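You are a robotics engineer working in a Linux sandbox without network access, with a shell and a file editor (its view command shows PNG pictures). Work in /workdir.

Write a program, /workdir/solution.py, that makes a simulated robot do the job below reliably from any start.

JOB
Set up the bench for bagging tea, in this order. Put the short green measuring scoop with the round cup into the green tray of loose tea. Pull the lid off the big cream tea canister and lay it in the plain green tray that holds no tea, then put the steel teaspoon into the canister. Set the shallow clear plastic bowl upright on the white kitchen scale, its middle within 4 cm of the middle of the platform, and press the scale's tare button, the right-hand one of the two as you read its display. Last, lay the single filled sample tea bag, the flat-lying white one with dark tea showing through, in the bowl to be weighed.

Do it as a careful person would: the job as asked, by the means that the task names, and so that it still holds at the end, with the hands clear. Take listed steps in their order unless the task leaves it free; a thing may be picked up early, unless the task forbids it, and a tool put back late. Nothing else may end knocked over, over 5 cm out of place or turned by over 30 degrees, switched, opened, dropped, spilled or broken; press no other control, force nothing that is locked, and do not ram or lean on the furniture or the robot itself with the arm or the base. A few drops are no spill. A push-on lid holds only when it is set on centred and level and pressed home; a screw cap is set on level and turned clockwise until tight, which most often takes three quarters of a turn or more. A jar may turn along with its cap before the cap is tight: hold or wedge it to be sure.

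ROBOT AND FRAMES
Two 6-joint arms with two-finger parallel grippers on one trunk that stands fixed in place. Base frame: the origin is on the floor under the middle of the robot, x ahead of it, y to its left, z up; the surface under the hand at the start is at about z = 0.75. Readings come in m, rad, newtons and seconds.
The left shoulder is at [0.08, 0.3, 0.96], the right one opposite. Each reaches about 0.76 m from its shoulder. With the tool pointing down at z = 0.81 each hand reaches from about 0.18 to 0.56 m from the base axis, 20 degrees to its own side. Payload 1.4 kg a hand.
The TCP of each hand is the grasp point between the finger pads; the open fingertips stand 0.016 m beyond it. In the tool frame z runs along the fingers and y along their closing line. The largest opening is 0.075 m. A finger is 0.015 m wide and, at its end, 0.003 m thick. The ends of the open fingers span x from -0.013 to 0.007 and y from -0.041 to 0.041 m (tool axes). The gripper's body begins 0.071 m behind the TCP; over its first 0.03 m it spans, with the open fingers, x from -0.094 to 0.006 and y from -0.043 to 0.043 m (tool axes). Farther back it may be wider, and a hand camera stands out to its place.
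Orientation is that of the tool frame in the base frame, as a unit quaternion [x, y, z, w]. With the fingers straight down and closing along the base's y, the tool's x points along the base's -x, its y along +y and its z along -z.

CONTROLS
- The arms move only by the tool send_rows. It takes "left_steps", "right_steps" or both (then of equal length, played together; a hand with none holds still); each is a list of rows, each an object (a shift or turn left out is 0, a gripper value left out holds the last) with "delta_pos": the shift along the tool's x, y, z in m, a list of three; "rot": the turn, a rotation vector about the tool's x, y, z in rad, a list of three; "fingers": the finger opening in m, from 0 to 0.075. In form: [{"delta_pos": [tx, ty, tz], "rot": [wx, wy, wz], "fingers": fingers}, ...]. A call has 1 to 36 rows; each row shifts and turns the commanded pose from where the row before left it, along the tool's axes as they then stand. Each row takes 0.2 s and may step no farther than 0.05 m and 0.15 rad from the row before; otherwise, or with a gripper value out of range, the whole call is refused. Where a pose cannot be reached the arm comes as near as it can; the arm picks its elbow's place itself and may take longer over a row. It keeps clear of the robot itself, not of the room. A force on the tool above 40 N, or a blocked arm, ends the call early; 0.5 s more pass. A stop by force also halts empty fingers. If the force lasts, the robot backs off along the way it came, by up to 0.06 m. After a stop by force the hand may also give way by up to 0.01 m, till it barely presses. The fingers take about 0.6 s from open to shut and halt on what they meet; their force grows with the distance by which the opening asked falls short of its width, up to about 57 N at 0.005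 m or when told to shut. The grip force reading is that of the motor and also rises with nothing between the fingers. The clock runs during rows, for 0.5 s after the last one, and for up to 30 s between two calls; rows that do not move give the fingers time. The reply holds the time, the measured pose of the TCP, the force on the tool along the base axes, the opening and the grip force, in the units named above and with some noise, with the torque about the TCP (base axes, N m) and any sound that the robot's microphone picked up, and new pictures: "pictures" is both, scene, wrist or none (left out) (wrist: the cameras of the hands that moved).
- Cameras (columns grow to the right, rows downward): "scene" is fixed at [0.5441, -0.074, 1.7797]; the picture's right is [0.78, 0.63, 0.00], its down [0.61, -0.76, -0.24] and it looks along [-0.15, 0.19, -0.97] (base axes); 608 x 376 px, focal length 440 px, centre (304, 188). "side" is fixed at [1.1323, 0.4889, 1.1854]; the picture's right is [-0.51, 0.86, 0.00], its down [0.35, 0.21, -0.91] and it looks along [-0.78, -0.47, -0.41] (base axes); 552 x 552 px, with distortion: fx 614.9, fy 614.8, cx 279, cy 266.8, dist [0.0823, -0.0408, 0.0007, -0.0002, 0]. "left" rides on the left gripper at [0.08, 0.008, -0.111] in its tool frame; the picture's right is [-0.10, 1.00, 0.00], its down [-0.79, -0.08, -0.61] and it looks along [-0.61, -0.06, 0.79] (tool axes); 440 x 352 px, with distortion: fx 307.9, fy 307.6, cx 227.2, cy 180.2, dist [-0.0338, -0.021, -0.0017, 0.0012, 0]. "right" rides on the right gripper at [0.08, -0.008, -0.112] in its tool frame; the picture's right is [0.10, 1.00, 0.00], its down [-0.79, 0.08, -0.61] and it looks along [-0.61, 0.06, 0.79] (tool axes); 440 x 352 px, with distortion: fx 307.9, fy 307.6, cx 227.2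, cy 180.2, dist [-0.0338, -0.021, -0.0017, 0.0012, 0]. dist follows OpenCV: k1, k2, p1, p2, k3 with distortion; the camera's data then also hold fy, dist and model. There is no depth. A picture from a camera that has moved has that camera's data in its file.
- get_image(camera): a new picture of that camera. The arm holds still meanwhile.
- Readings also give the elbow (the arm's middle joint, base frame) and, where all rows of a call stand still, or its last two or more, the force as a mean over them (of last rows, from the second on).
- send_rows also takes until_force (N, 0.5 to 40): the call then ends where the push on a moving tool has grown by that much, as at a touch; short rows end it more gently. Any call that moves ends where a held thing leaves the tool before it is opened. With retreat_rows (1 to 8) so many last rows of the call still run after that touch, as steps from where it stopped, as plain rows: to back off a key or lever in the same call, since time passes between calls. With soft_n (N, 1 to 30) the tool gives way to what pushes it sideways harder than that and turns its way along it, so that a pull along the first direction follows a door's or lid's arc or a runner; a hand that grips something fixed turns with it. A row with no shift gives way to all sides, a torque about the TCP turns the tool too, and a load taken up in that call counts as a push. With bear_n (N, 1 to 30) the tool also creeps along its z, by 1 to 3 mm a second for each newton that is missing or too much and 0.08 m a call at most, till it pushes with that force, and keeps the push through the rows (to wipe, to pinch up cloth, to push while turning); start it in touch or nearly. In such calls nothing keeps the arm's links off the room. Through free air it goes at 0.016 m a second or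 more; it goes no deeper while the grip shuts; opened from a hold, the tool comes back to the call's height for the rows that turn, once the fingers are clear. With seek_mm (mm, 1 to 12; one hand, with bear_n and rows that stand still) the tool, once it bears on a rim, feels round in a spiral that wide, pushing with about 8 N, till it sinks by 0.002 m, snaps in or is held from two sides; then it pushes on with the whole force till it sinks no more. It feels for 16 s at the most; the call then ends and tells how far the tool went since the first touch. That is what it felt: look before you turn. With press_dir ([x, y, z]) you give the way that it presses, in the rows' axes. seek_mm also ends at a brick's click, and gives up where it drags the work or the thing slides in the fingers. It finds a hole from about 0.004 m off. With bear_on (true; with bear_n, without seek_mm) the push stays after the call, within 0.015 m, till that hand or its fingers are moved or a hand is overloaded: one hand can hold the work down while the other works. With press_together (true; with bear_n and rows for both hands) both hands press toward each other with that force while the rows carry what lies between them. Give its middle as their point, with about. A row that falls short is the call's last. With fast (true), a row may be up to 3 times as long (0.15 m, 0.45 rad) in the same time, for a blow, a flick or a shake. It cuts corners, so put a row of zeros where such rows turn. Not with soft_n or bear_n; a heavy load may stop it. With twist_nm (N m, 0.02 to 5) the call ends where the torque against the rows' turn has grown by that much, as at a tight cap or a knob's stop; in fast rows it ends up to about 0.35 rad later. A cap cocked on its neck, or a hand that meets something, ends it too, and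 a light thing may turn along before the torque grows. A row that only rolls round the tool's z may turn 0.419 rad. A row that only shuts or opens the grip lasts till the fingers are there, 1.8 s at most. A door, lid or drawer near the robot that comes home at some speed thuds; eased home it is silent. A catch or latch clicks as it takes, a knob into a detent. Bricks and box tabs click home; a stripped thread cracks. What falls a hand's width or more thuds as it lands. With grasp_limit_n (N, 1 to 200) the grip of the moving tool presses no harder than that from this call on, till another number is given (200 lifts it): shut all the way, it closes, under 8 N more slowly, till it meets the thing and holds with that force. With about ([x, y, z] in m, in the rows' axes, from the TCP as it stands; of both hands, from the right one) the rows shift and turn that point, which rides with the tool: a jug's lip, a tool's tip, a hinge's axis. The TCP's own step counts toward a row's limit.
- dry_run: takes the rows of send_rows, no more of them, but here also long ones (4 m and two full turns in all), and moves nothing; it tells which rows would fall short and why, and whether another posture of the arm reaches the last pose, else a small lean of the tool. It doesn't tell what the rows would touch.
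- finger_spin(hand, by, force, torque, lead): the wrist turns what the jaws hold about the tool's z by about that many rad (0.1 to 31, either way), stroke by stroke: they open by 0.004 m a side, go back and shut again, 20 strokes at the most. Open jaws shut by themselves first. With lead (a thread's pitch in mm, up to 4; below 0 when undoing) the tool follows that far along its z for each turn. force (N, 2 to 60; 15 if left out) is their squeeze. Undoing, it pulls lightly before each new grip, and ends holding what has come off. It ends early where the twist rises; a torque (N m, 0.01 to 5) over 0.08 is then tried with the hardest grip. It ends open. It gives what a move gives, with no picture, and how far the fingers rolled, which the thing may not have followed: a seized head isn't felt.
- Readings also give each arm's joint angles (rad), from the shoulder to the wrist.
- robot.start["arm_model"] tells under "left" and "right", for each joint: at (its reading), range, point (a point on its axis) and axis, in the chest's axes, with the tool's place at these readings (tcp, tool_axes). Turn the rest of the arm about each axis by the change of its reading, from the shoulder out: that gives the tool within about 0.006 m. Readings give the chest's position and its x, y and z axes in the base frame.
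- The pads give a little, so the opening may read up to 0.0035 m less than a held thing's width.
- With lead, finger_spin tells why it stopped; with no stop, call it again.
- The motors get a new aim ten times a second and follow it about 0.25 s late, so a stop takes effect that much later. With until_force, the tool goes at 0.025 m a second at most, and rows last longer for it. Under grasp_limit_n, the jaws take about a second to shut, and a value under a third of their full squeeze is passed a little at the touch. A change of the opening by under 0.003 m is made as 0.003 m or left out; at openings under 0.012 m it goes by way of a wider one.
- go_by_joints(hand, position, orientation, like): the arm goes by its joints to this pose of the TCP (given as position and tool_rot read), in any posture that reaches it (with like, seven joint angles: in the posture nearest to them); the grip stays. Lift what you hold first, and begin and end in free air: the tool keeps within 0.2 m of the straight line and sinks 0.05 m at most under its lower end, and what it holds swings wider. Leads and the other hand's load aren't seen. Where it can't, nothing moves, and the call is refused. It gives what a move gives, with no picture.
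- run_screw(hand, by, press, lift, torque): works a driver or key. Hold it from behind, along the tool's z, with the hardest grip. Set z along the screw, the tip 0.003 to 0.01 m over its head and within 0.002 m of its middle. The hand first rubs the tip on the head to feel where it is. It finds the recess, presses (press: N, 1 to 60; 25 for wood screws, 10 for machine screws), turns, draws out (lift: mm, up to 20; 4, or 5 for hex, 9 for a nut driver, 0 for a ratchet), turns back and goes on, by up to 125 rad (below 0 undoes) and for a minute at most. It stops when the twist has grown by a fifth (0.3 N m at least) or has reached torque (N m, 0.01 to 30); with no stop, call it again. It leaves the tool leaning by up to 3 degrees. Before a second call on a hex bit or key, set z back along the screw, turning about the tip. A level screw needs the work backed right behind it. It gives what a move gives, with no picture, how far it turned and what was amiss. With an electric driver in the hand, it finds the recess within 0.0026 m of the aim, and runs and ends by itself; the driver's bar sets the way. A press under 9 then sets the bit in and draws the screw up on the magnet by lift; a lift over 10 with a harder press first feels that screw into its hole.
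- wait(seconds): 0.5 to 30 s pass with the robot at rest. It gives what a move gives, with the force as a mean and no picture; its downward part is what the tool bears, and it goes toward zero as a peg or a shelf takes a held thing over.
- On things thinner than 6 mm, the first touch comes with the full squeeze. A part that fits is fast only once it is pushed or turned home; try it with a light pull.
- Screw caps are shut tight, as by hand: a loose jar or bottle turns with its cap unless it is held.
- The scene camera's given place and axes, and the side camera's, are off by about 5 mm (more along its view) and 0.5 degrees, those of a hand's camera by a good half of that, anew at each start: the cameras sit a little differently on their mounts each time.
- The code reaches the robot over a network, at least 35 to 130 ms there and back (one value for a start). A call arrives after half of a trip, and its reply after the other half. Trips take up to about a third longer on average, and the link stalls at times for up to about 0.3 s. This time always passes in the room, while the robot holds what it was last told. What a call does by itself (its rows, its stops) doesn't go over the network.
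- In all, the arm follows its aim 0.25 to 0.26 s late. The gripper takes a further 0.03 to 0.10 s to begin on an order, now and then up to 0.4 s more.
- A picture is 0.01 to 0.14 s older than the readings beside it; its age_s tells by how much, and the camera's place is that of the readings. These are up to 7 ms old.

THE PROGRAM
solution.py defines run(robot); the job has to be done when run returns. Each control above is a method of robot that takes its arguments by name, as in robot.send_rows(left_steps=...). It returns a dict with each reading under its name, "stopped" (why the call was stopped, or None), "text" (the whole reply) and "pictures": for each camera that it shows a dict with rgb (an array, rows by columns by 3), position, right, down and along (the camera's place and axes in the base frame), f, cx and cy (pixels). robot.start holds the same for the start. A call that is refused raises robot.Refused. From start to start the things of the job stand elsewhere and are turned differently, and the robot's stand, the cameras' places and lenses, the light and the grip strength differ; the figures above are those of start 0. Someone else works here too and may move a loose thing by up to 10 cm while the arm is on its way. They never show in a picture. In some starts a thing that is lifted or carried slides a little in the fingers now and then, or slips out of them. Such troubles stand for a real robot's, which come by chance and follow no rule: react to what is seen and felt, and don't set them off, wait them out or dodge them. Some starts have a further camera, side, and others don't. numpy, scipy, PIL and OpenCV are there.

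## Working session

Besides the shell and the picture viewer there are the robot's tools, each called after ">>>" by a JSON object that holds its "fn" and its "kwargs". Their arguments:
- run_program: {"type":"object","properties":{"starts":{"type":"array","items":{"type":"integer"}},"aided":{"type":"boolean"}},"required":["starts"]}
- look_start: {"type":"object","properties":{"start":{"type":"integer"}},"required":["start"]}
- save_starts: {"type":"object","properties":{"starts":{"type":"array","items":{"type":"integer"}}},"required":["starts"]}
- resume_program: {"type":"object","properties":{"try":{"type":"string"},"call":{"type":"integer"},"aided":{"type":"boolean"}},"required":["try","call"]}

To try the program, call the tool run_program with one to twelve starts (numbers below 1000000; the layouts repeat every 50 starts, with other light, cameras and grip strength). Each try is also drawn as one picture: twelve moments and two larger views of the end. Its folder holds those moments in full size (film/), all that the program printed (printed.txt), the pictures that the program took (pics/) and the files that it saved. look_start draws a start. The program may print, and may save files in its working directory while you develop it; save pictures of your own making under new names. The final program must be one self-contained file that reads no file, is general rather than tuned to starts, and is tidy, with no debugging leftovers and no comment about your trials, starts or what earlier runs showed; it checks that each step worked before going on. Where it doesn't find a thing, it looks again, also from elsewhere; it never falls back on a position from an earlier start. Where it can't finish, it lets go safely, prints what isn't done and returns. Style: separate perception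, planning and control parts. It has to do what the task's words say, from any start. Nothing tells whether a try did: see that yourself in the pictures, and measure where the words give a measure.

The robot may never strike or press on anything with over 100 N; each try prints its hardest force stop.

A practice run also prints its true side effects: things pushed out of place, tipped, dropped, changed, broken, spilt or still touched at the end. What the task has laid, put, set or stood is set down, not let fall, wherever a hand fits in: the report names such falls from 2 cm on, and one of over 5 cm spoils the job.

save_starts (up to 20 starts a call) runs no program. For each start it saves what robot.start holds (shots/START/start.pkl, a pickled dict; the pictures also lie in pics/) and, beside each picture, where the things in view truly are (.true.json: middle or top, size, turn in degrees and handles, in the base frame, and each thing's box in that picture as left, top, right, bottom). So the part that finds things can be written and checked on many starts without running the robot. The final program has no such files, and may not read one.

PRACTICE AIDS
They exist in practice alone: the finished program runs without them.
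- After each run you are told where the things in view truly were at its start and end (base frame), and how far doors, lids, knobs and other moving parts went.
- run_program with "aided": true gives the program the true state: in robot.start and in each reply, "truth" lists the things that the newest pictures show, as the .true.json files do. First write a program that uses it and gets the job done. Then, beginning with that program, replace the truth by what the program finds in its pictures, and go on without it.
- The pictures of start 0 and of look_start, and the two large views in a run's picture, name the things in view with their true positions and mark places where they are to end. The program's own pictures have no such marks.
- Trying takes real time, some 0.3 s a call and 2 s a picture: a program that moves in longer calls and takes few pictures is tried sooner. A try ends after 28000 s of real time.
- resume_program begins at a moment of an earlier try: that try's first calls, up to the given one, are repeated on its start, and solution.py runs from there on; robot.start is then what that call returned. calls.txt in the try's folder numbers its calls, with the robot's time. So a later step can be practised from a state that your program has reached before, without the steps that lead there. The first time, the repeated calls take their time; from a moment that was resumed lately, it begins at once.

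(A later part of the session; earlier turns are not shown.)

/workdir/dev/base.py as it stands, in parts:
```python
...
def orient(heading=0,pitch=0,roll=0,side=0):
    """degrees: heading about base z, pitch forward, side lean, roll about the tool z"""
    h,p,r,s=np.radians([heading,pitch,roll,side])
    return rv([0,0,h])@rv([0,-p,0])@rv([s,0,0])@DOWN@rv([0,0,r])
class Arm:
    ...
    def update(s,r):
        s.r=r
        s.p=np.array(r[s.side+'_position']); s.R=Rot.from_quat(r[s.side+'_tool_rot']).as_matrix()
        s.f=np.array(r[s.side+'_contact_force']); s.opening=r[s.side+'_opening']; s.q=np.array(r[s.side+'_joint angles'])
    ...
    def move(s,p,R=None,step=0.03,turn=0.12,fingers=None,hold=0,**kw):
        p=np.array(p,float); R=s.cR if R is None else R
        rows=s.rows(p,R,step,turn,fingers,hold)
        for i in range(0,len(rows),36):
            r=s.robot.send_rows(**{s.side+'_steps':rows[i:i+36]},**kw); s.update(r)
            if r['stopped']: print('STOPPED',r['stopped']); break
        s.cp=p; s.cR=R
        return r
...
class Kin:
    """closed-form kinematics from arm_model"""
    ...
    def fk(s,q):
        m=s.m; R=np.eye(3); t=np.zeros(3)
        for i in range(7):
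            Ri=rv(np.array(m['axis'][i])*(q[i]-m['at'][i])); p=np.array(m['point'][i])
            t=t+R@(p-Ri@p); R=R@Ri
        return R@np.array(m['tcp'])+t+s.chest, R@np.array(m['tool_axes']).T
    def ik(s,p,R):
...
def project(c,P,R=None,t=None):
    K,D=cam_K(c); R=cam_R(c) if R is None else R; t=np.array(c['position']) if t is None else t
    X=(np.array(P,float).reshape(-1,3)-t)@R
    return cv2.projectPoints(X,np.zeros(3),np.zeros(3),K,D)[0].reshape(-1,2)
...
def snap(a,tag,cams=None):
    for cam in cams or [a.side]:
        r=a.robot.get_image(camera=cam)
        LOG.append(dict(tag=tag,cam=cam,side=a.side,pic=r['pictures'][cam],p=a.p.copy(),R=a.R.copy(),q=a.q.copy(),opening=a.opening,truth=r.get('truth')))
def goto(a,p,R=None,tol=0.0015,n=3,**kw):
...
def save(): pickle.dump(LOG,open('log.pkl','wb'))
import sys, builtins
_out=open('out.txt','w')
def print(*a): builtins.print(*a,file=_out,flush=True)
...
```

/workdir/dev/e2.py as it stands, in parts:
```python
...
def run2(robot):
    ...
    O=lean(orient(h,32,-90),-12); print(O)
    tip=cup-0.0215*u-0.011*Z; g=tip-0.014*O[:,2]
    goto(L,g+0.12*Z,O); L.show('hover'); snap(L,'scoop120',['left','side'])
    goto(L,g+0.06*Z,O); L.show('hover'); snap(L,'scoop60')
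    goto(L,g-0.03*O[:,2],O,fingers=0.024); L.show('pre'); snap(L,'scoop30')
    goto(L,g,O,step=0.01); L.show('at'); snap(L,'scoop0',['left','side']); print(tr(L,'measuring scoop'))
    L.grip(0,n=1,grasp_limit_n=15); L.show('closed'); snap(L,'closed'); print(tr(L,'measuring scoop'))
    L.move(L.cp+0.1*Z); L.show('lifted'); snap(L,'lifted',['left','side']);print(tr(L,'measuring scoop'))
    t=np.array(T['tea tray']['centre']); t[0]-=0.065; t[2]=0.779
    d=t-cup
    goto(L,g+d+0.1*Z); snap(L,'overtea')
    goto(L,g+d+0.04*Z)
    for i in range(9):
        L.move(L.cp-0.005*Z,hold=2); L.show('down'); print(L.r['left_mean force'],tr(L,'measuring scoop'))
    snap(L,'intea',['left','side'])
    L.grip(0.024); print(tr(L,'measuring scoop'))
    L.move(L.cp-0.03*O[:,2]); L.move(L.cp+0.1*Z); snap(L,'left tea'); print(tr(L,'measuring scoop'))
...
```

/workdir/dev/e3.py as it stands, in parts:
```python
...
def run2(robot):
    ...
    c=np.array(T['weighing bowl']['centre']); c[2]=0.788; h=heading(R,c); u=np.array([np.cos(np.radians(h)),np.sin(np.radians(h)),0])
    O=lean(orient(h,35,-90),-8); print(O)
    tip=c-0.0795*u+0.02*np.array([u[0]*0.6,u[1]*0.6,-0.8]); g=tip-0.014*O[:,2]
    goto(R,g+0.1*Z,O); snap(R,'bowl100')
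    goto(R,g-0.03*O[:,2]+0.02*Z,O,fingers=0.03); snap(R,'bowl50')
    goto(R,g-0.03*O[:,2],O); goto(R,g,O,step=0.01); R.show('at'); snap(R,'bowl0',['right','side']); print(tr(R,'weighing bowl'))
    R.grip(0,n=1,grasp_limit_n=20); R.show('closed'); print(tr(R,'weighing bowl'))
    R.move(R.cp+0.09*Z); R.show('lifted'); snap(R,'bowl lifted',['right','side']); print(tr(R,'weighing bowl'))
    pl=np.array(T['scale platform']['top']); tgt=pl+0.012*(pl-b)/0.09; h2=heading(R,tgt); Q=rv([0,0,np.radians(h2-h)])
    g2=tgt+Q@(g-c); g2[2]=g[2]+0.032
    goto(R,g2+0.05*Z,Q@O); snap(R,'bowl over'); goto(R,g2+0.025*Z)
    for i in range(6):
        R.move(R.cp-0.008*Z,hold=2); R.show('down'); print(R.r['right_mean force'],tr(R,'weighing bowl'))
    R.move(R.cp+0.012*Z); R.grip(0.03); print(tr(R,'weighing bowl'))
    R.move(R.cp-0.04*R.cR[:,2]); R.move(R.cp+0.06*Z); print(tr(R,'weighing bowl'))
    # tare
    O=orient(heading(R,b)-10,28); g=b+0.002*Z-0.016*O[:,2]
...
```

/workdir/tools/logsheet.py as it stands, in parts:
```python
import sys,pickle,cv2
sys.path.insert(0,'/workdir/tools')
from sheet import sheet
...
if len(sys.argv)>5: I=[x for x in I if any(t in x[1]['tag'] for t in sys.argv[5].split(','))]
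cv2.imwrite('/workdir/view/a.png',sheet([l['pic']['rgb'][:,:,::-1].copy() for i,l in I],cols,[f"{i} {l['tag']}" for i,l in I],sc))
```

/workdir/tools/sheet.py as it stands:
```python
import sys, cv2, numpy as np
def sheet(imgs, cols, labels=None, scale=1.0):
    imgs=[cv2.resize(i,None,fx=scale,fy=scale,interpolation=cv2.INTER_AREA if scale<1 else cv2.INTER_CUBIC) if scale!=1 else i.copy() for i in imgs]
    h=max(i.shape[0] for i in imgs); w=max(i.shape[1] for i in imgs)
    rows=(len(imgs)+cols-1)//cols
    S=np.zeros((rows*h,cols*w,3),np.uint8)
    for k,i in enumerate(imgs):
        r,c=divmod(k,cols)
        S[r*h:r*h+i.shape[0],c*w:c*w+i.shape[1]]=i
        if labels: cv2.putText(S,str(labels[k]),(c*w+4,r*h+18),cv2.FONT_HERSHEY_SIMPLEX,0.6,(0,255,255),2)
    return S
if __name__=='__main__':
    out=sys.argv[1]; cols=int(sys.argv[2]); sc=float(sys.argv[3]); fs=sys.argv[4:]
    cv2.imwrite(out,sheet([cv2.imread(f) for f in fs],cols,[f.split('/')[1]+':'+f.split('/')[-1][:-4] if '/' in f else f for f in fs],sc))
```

View /workdir/view/b.png

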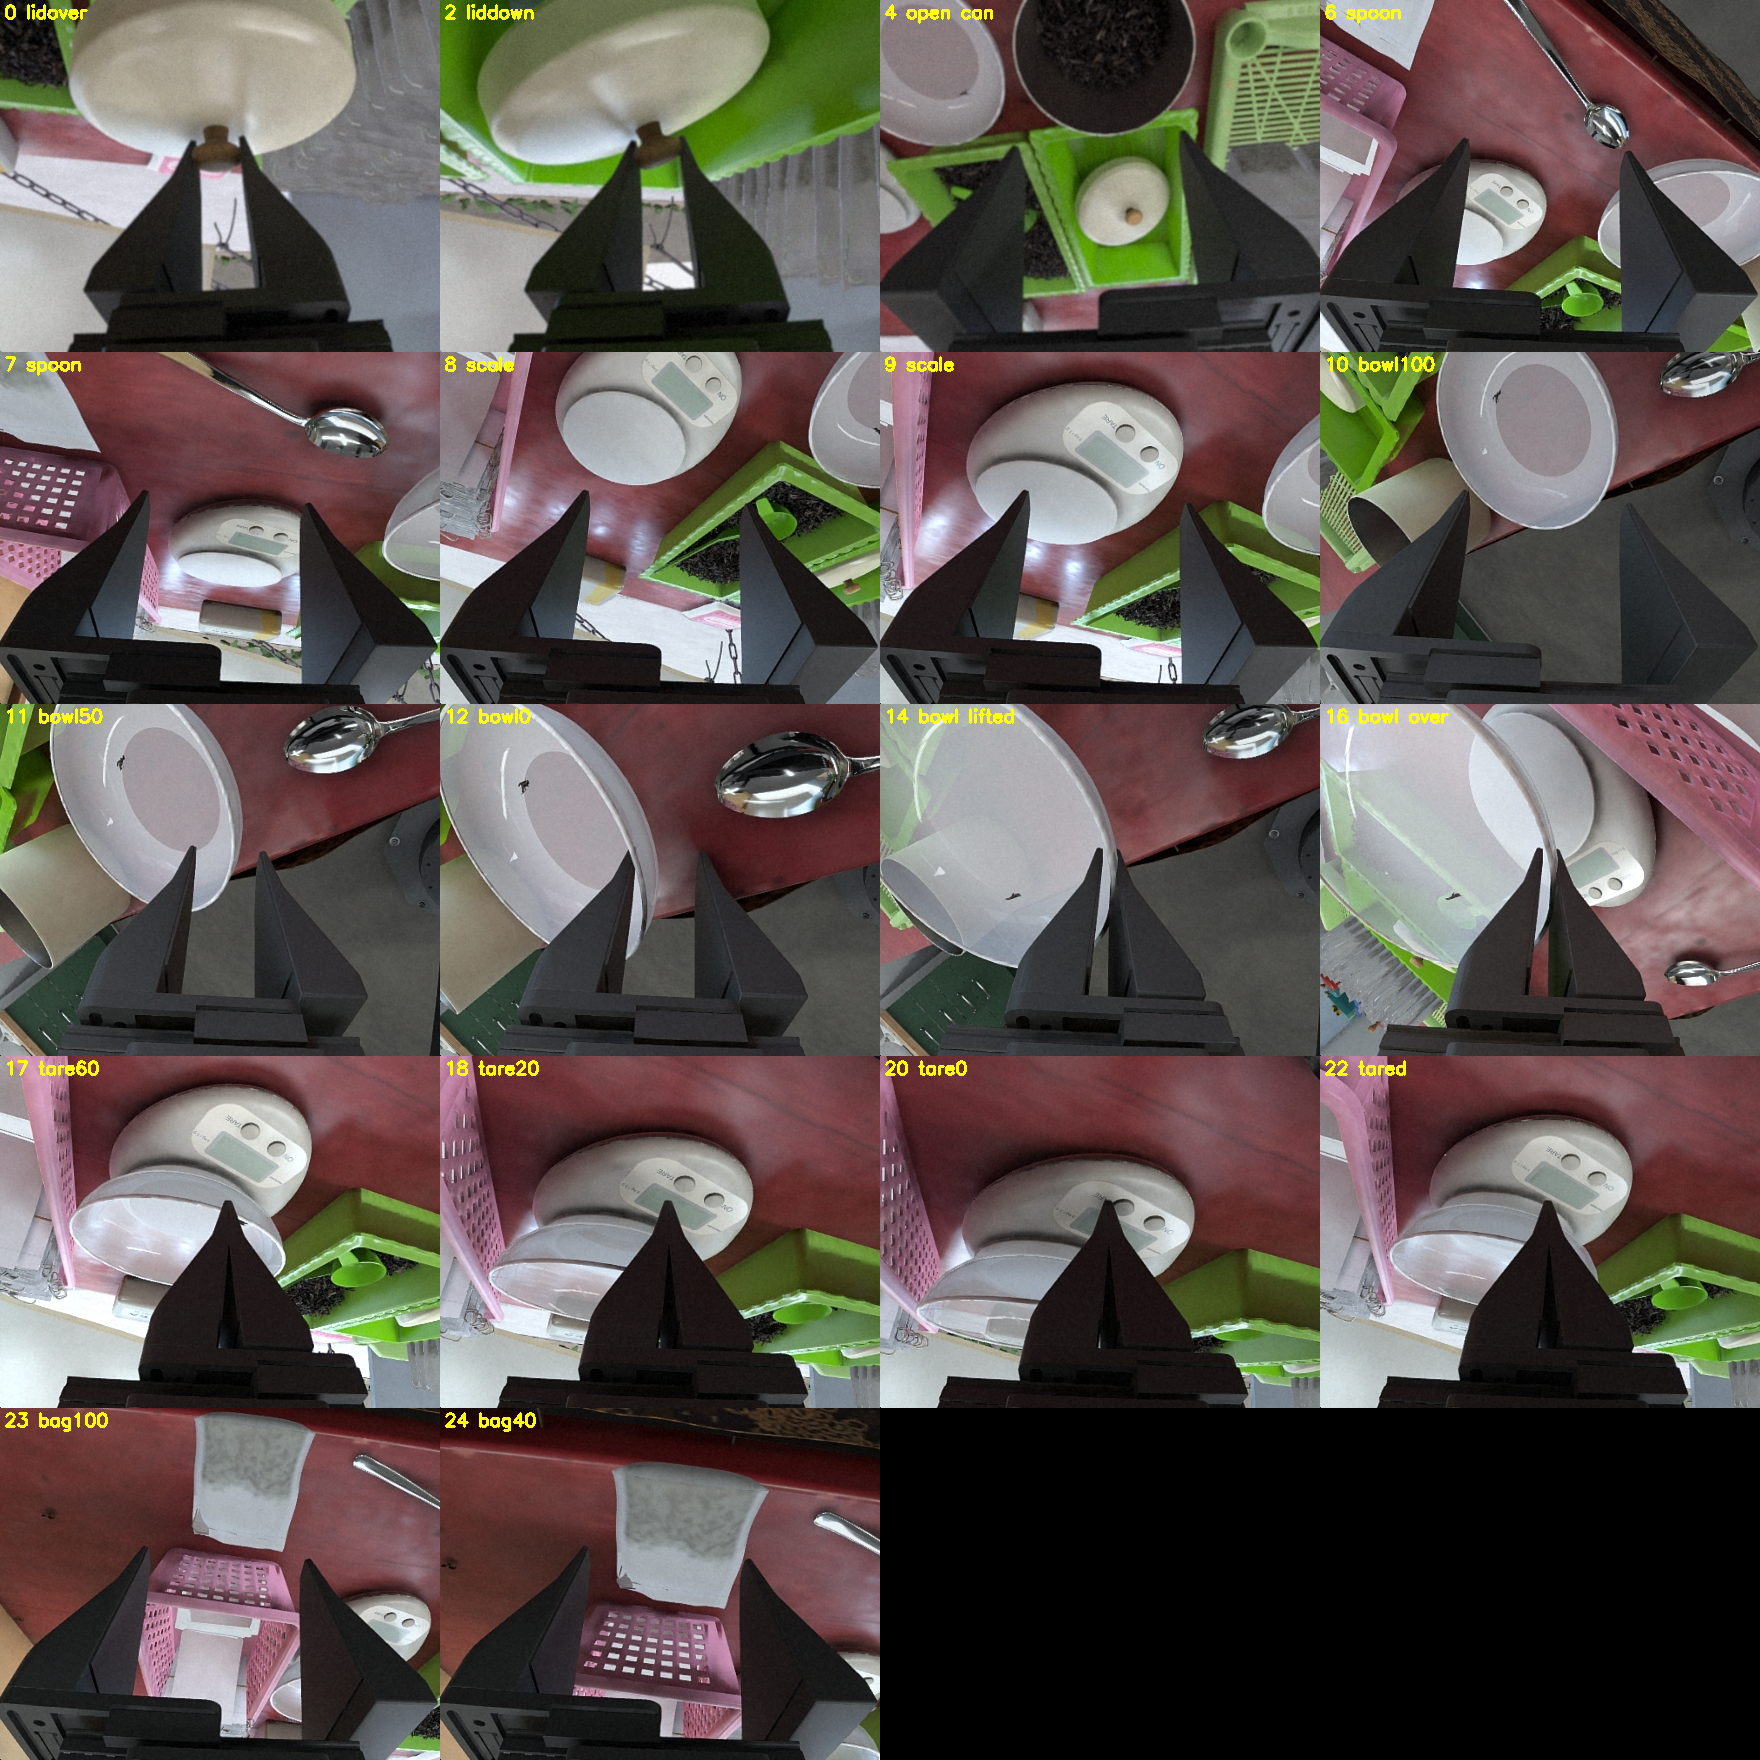

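```bash
cd /workdir; cat > tools/common.py <<'E'
import pickle, json, sys, os, numpy as np, cv2
sys.path.insert(0,'/workdir/tools')
from sheet import sheet
src=open('/workdir/dev/base.py').read(); exec(src[:src.index('import sys, builtins')])
def load(s):
    d=pickle.load(open(f'/workdir/shots/{s}/start.pkl','rb'))
    T={}
    for c in ('scene','side','left','right'):
        for t in json.load(open(f'/workdir/shots/{s}/pics/000_{c}.true.json'))['things']: T.setdefault(t['name'],t)
    return d,T
def pos(t): return np.array(t.get('centre',t.get('top')))
def rectify(c,ctr,half,res,z,R=None,t=None):
    xs=np.arange(-half[0],half[0],res); ys=np.arange(-half[1],half[1],res)
    X,Y=np.meshgrid(ctr[0]-xs,ctr[1]-ys,indexing='ij')
    uv=project(c,np.c_[X.ravel(),Y.ravel(),np.full(X.size,z)],R,t).astype(np.float32).reshape(*X.shape,2)
    return cv2.remap(c['rgb'],uv[...,0],uv[...,1],cv2.INTER_CUBIC)
E
cat > tools/avg.py <<'E'
from common import *
D=[load(s) for s in range(40)]
def avg(name,half,res,z,off=(0,0)):
    ims=[]
    for d,T in D:
        for cn in ('scene','side'):
            c=d['pictures'][cn]; ctr=pos(T[name])[:2]+off; v=np.array(c['position'])-[*ctr,z]
            if v[2]/np.linalg.norm(v)<0.88: continue
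            im=rectify(c,ctr,half,res,z)
            if (im.max(2)==0).mean()>0.02: continue
            ims.append(im)
    ref=np.median(ims,0).astype(np.float32)
    for it in range(3):
        out=[]; sh=[]
        m=int(0.02/res)
        for im in ims:
            r=cv2.matchTemplate(im.astype(np.float32),ref[m:-m,m:-m],cv2.TM_CCOEFF_NORMED); _,v,_,l=cv2.minMaxLoc(r)
            if v>0.8: sh.append(np.array(l)-m); out.append(im)
        sh=np.array(sh,float); sh-=sh.mean(0)
        ref=np.median([cv2.warpAffine(im,np.float32([[1,0,-s[0]],[0,1,-s[1]]]),im.shape[1::-1],borderMode=cv2.BORDER_REPLICATE) for im,s in zip(out,sh)],0).astype(np.float32)
    print(name,len(out),'shift sd mm',sh.std(0)*res*1000,'max',abs(sh).max(0)*res*1000)
    ref=ref.astype(np.uint8)[:,:,::-1].copy(); h,w=ref.shape[:2]
    for k in range(-30,31):
        cv2.line(ref,(w//2+int(round(k*0.01/res)),0),(w//2+int(round(k*0.01/res)),12 if k%5==0 else 5),(255,255,0),1)
        cv2.line(ref,(0,h//2+int(round(k*0.01/res))),(12 if k%5==0 else 5,h//2+int(round(k*0.01/res))),(255,255,0),1)
    cv2.drawMarker(ref,(w//2,h//2),(255,0,255),cv2.MARKER_CROSS,10)
    np.save(f'view/avg_{name.replace(" ","_")}.npy',ref)
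    return ref
a=avg('tea tray',(0.2,0.2),0.0005,0.81,(0,0.085)); b=avg('scale platform',(0.15,0.12),0.000375,0.778,(-0.025,0))
cv2.imwrite('view/a.png',np.hstack([a,b]))
E
python3 tools/avg.py
```

```text
tea tray 39 shift sd mm [7.4637 6.9231] max [18.8462 16.5128]
scale platform 60 shift sd mm [7.005  7.0645] max [17.8375 15.725 ]
```

View /workdir/view/a.png

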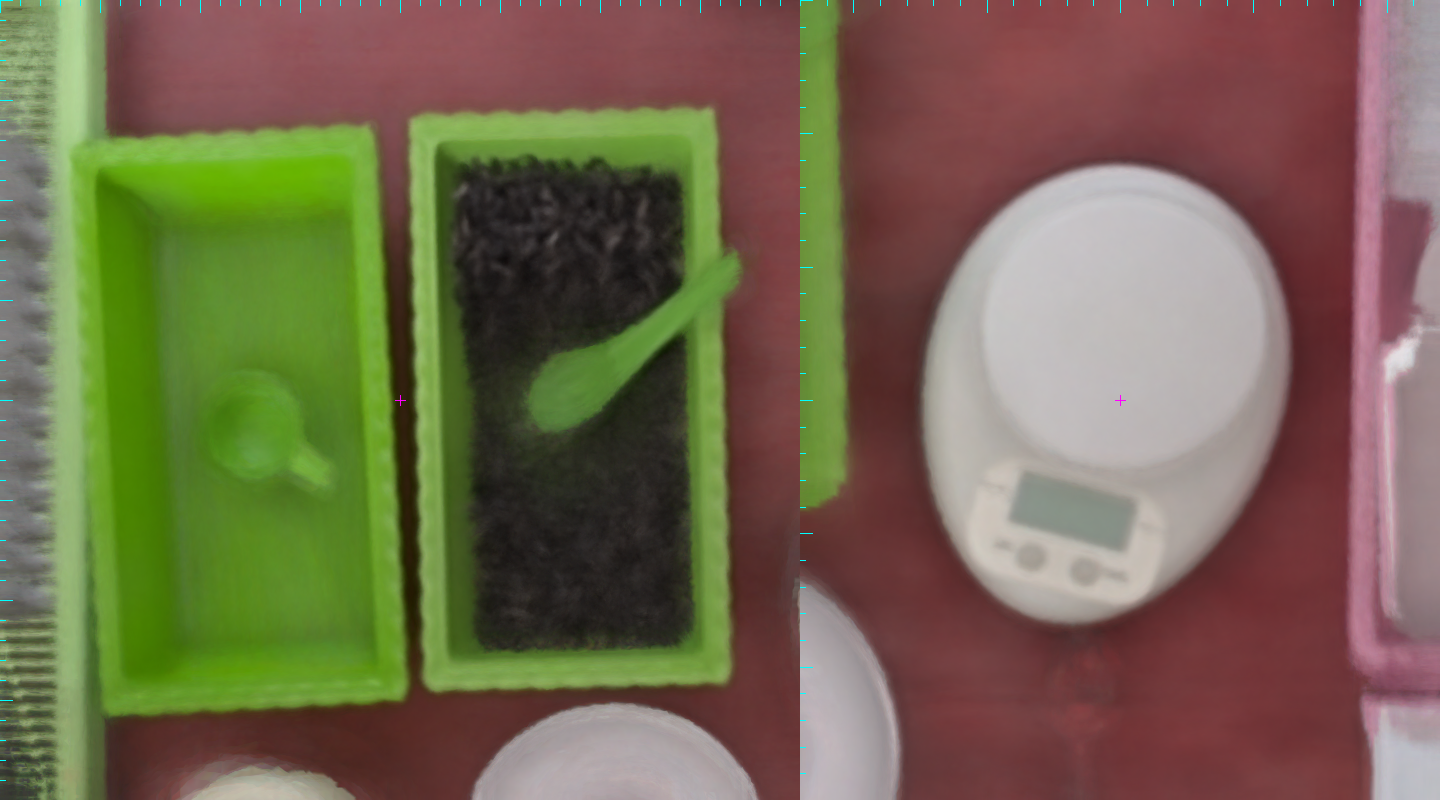

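```bash
cd /workdir; cat > dev/e4.py <<'E'
def run(robot):
    rng=np.random.default_rng(0); D=[]
    for side,sg in (('left',1),('right',-1)):
        A=Arm(robot,side); K=Kin(robot.start['arm_model'][side],robot.start['chest position'])
        A.move(A.cp+[0,0,0.1])
        for p,O in (([0.40,0.25*sg,1.0],orient(0,15)),([0.62,0.2*sg,0.98],orient(-10*sg,42,-80))):
            r=robot.go_by_joints(hand=side,position=p,orientation=Rot.from_matrix(O).as_quat().tolist()); A.update(r); A.cp=np.array(p); A.cR=O
            q0=K.ik(A.cp,A.cR)[0]; qc=q0.copy(); D.append((side,qc.copy(),A.q.copy(),A.p.copy(),A.cp.copy(),A.f.copy(),'go'))
            for i in range(24):
                amp=[0.06,0.02,0.01,0.01][i%4]
                if i%4==0: qc=q0+rng.uniform(-amp,amp,7)*[1,1,0,1,1,1,1]
                else: qc=qc+rng.uniform(-amp,amp,7)*[1,1,0,1,1,1,1]
                A.move(*K.fk(qc)); D.append((side,qc.copy(),A.q.copy(),A.p.copy(),A.cp.copy(),A.f.copy(),'mv'))
                if i%6==0: A.update(robot.wait(seconds=1.0)); D.append((side,qc.copy(),A.q.copy(),A.p.copy(),A.cp.copy(),A.f.copy(),'wait'))
        A.move([0.35,0.35*sg,1.0],orient(0,10))
    pickle.dump(D,open('fr.pkl','wb'))
E
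cat dev/base.py dev/e4.py > solution.py
```

```text
(no output)
```

>>> {"fn": "run_program", "kwargs": {"starts": [1,2]}}

```text
start 1: the program ran to its end; ended at 116 s after 120 calls; force stops 0; side effects: none; picture: runs/006_start1/film.png
truly, at the start (base frame, m): measuring scoop middle [0.685, 0.278, 0.767], turned -123.0 degrees; tea tray middle [0.702, 0.12, 0.78], turned -88.0 degrees; stock canister middle [0.47, 0.27, 0.8], turned -90.0 degrees; spare tray top [0.691, 0.286, 0.754], turned -87.0 degrees; teaspoon middle [0.427, -0.067, 0.757], turned 74.0 degrees; weighing bowl middle [0.47, 0.1, 0.769], turned -90.0 degrees; scale platform top [0.629, -0.064, 0.782], turned -90.0 degrees; tare button middle [0.539, -0.051, 0.772], slid to -0.0 (shut 0.0, open 0.002); sample tea bag middle [0.44, -0.2, 0.757], turned -90.0 degrees; lid middle [0.47, 0.27, 0.858], turned -90.0 degrees; empty tea bag middle [0.567, -0.208, 0.754]; empty tea bag middle [0.577, -0.206, 0.758]; empty tea bag middle [0.576, -0.202, 0.756]; empty tea bag middle [0.584, -0.212, 0.756]; empty tea bag middle [0.587, -0.216, 0.757]; filled tea bag middle [0.603, 0.423, 0.825], turned -89.0 degrees
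truly, at the end (base frame, m): measuring scoop middle [0.685, 0.278, 0.767], turned -123.0 degrees; tea tray middle [0.702, 0.12, 0.78], turned -88.0 degrees; stock canister middle [0.47, 0.27, 0.8], turned -90.0 degrees; spare tray top [0.691, 0.286, 0.754], turned -87.0 degrees; teaspoon middle [0.427, -0.067, 0.757], turned 74.0 degrees; weighing bowl middle [0.47, 0.1, 0.769], turned -90.0 degrees; scale platform top [0.629, -0.064, 0.782], turned -90.0 degrees; tare button middle [0.539, -0.051, 0.772], slid to -0.0 (shut 0.0, open 0.002); sample tea bag middle [0.44, -0.2, 0.757], turned -90.0 degrees; lid middle [0.47, 0.27, 0.858], turned -90.0 degrees; filled tea bag middle [0.603, 0.423, 0.825], turned -89.0 degrees; filled tea bag middle [0.623, 0.424, 0.825], turned -90.0 degrees; empty tea bag middle [0.567, -0.208, 0.754]; filled tea bag middle [0.64, 0.423, 0.824], turned -89.0 degrees; filled tea bag middle [0.61, 0.5, 0.825], turned -89.0 degrees; empty tea bag middle [0.577, -0.206, 0.758]
truly, parts that move: tare button slides from 0 (shut) to 2 (open) mm: -0 at the start, -0 to -0 on the way, -0 at the end

start 2: the program ran to its end; ended at 118 s after 120 calls; force stops 0; side effects: none; picture: runs/006_start2/film.png
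truly, at the start (base frame, m): measuring scoop middle [0.685, 0.228, 0.767], turned -123.0 degrees; tea tray middle [0.702, 0.07, 0.78], turned -88.0 degrees; stock canister middle [0.444, 0.212, 0.8], turned -80.0 degrees; spare tray top [0.691, 0.236, 0.754], turned -87.0 degrees; teaspoon middle [0.45, -0.1, 0.757], turned 0.0 degrees; weighing bowl middle [0.47, 0.05, 0.769], turned -90.0 degrees; scale platform top [0.629, -0.114, 0.782], turned -90.0 degrees; tare button middle [0.539, -0.101, 0.772], slid to -0.0 (shut 0.0, open 0.002); sample tea bag middle [0.44, -0.25, 0.757], turned -90.0 degrees; lid middle [0.444, 0.212, 0.858], turned -80.0 degrees; empty tea bag middle [0.567, -0.258, 0.754]; empty tea bag middle [0.577, -0.256, 0.758]; empty tea bag middle [0.576, -0.252, 0.756]; empty tea bag middle [0.587, -0.266, 0.757]; filled tea bag middle [0.603, 0.373, 0.825], turned -89.0 degrees; filled tea bag middle [0.623, 0.374, 0.825], turned -90.0 degrees
truly, at the end (base frame, m): measuring scoop middle [0.685, 0.228, 0.767], turned -123.0 degrees; tea tray middle [0.702, 0.07, 0.78], turned -88.0 degrees; stock canister middle [0.444, 0.212, 0.8], turned -80.0 degrees; spare tray top [0.691, 0.236, 0.754], turned -87.0 degrees; teaspoon middle [0.45, -0.1, 0.757], turned 0.0 degrees; weighing bowl middle [0.47, 0.05, 0.769], turned -90.0 degrees; scale platform top [0.629, -0.114, 0.782], turned -90.0 degrees; tare button middle [0.539, -0.101, 0.772], slid to -0.0 (shut 0.0, open 0.002); sample tea bag middle [0.44, -0.25, 0.757], turned -90.0 degrees; lid middle [0.444, 0.212, 0.858], turned -80.0 degrees; filled tea bag middle [0.603, 0.373, 0.825], turned -89.0 degrees; filled tea bag middle [0.623, 0.374, 0.825], turned -90.0 degrees;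 empty tea bag middle [0.567, -0.258, 0.754]; filled tea bag middle [0.61, 0.45, 0.825], turned -89.0 degrees; empty tea bag middle [0.577, -0.256, 0.758]; empty tea bag middle [0.576, -0.252, 0.756]
truly, parts that move: tare button slides from 0 (shut) to 2 (open) mm: -0 at the start, -0 to -0 on the way, -0 at the end; power button slides from 0 (shut) to 2 (open) mm: -0 at the start, -0 to -0 on the way, -0 at the end
```

```bash
cd /workdir; cat > tools/plot.py <<'E'
import numpy as np, cv2
def scatter(series,xl,yl,title,size=300):
    im=np.full((size,size,3),255,np.uint8)
    f=lambda x,y:(int((x-xl[0])/(xl[1]-xl[0])*size),int(size-(y-yl[0])/(yl[1]-yl[0])*size))
    cv2.line(im,f(xl[0],0),f(xl[1],0),(180,180,180)); cv2.line(im,f(0,yl[0]),f(0,yl[1]),(180,180,180))
    for (X,Y),c in zip(series,[(255,0,0),(0,0,255),(0,150,0),(200,0,200),(0,150,200),(0,0,0)]*3):
        for x,y in zip(X,Y): cv2.circle(im,f(x,y),2,c,-1)
    cv2.putText(im,title,(3,14),0,0.45,(0,0,0)); cv2.rectangle(im,(0,0),(size-1,size-1),(0,0,0)); return im
E
python3 - <<'E'
import sys; sys.path.insert(0,'tools')
from common import *; from plot import scatter
ims=[]
for s in (1,2):
    D=pickle.load(open(f'runs/006_start{s}/fr.pkl','rb'))
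    for j in (0,1,3,4,5,6):
        ser=[]
        seg=[]
        for d in D:
            if d[6]=='go': seg.append([])
            seg[-1].append(d)
        for S in seg:
            X=[];Y=[]
            for a,b in zip(S[:-1],S[1:]):
                if b[6]=='mv': X.append(b[1][j]-a[2][j]); Y.append(b[1][j]-b[2][j])
            ser.append((X,Y))
        ims.append(scatter(ser,(-.06,.06),(-.025,.025),f's{s} j{j} lag vs asked'))
    for S in seg:
        print('go err',np.round(1000*(S[0][3]-S[0][4]),1),np.round(1000*(S[0][2]-S[0][1])),'wait drift',[np.round(1000*np.linalg.norm(a[3]-b[3]),1).item() for a,b in zip(S[:-1],S[1:]) if b[6]=='wait'])
cv2.imwrite('view/a.png',sheet(ims,6))
E
```

```text
go err [ 1.4 -0.4 -1.1] [ -1.  12.   0. -12.   5.  -7.  -6.] wait drift [0.8, 0.1, 0.9, 0.2]
go err [-3.3 -0.5  2.5] [  3. -12.   0.   6.   9.   5.  -3.] wait drift [1.2, 0.1, 0.2, 0.2]
go err [ 0.4  0.8 -0.8] [-1.  8.  0. -6.  5. -8. -7.] wait drift [0.1, 0.1, 0.1, 0.1]
go err [-0.7 -0.9  5.2] [-1. -9.  0. -1.  5. -3.  6.] wait drift [0.1, 0.1, 0.1, 0.1]
go err [ 1.2 -0.3 -1.2] [ -1.  13.   0. -11.   6.  -6.  -7.] wait drift [0.2, 0.3, 0.2, 0.1]
go err [-2.7 -0.6  2.2] [  3. -12.   0.   5.   6.   5.  -6.] wait drift [0.1, 0.3, 0.3, 0.9]
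go err [1.3 1.1 0.6] [  1.   8.   0. -13.   5.  -3.  -2.] wait drift [0.2, 0.1, 0.3, 0.0]
go err [-3.4 -2.6  2.6] [ -4. -12.   0.   5.  13.  -1.   2.] wait drift [0.9, 0.2, 0.4, 0.1]
```

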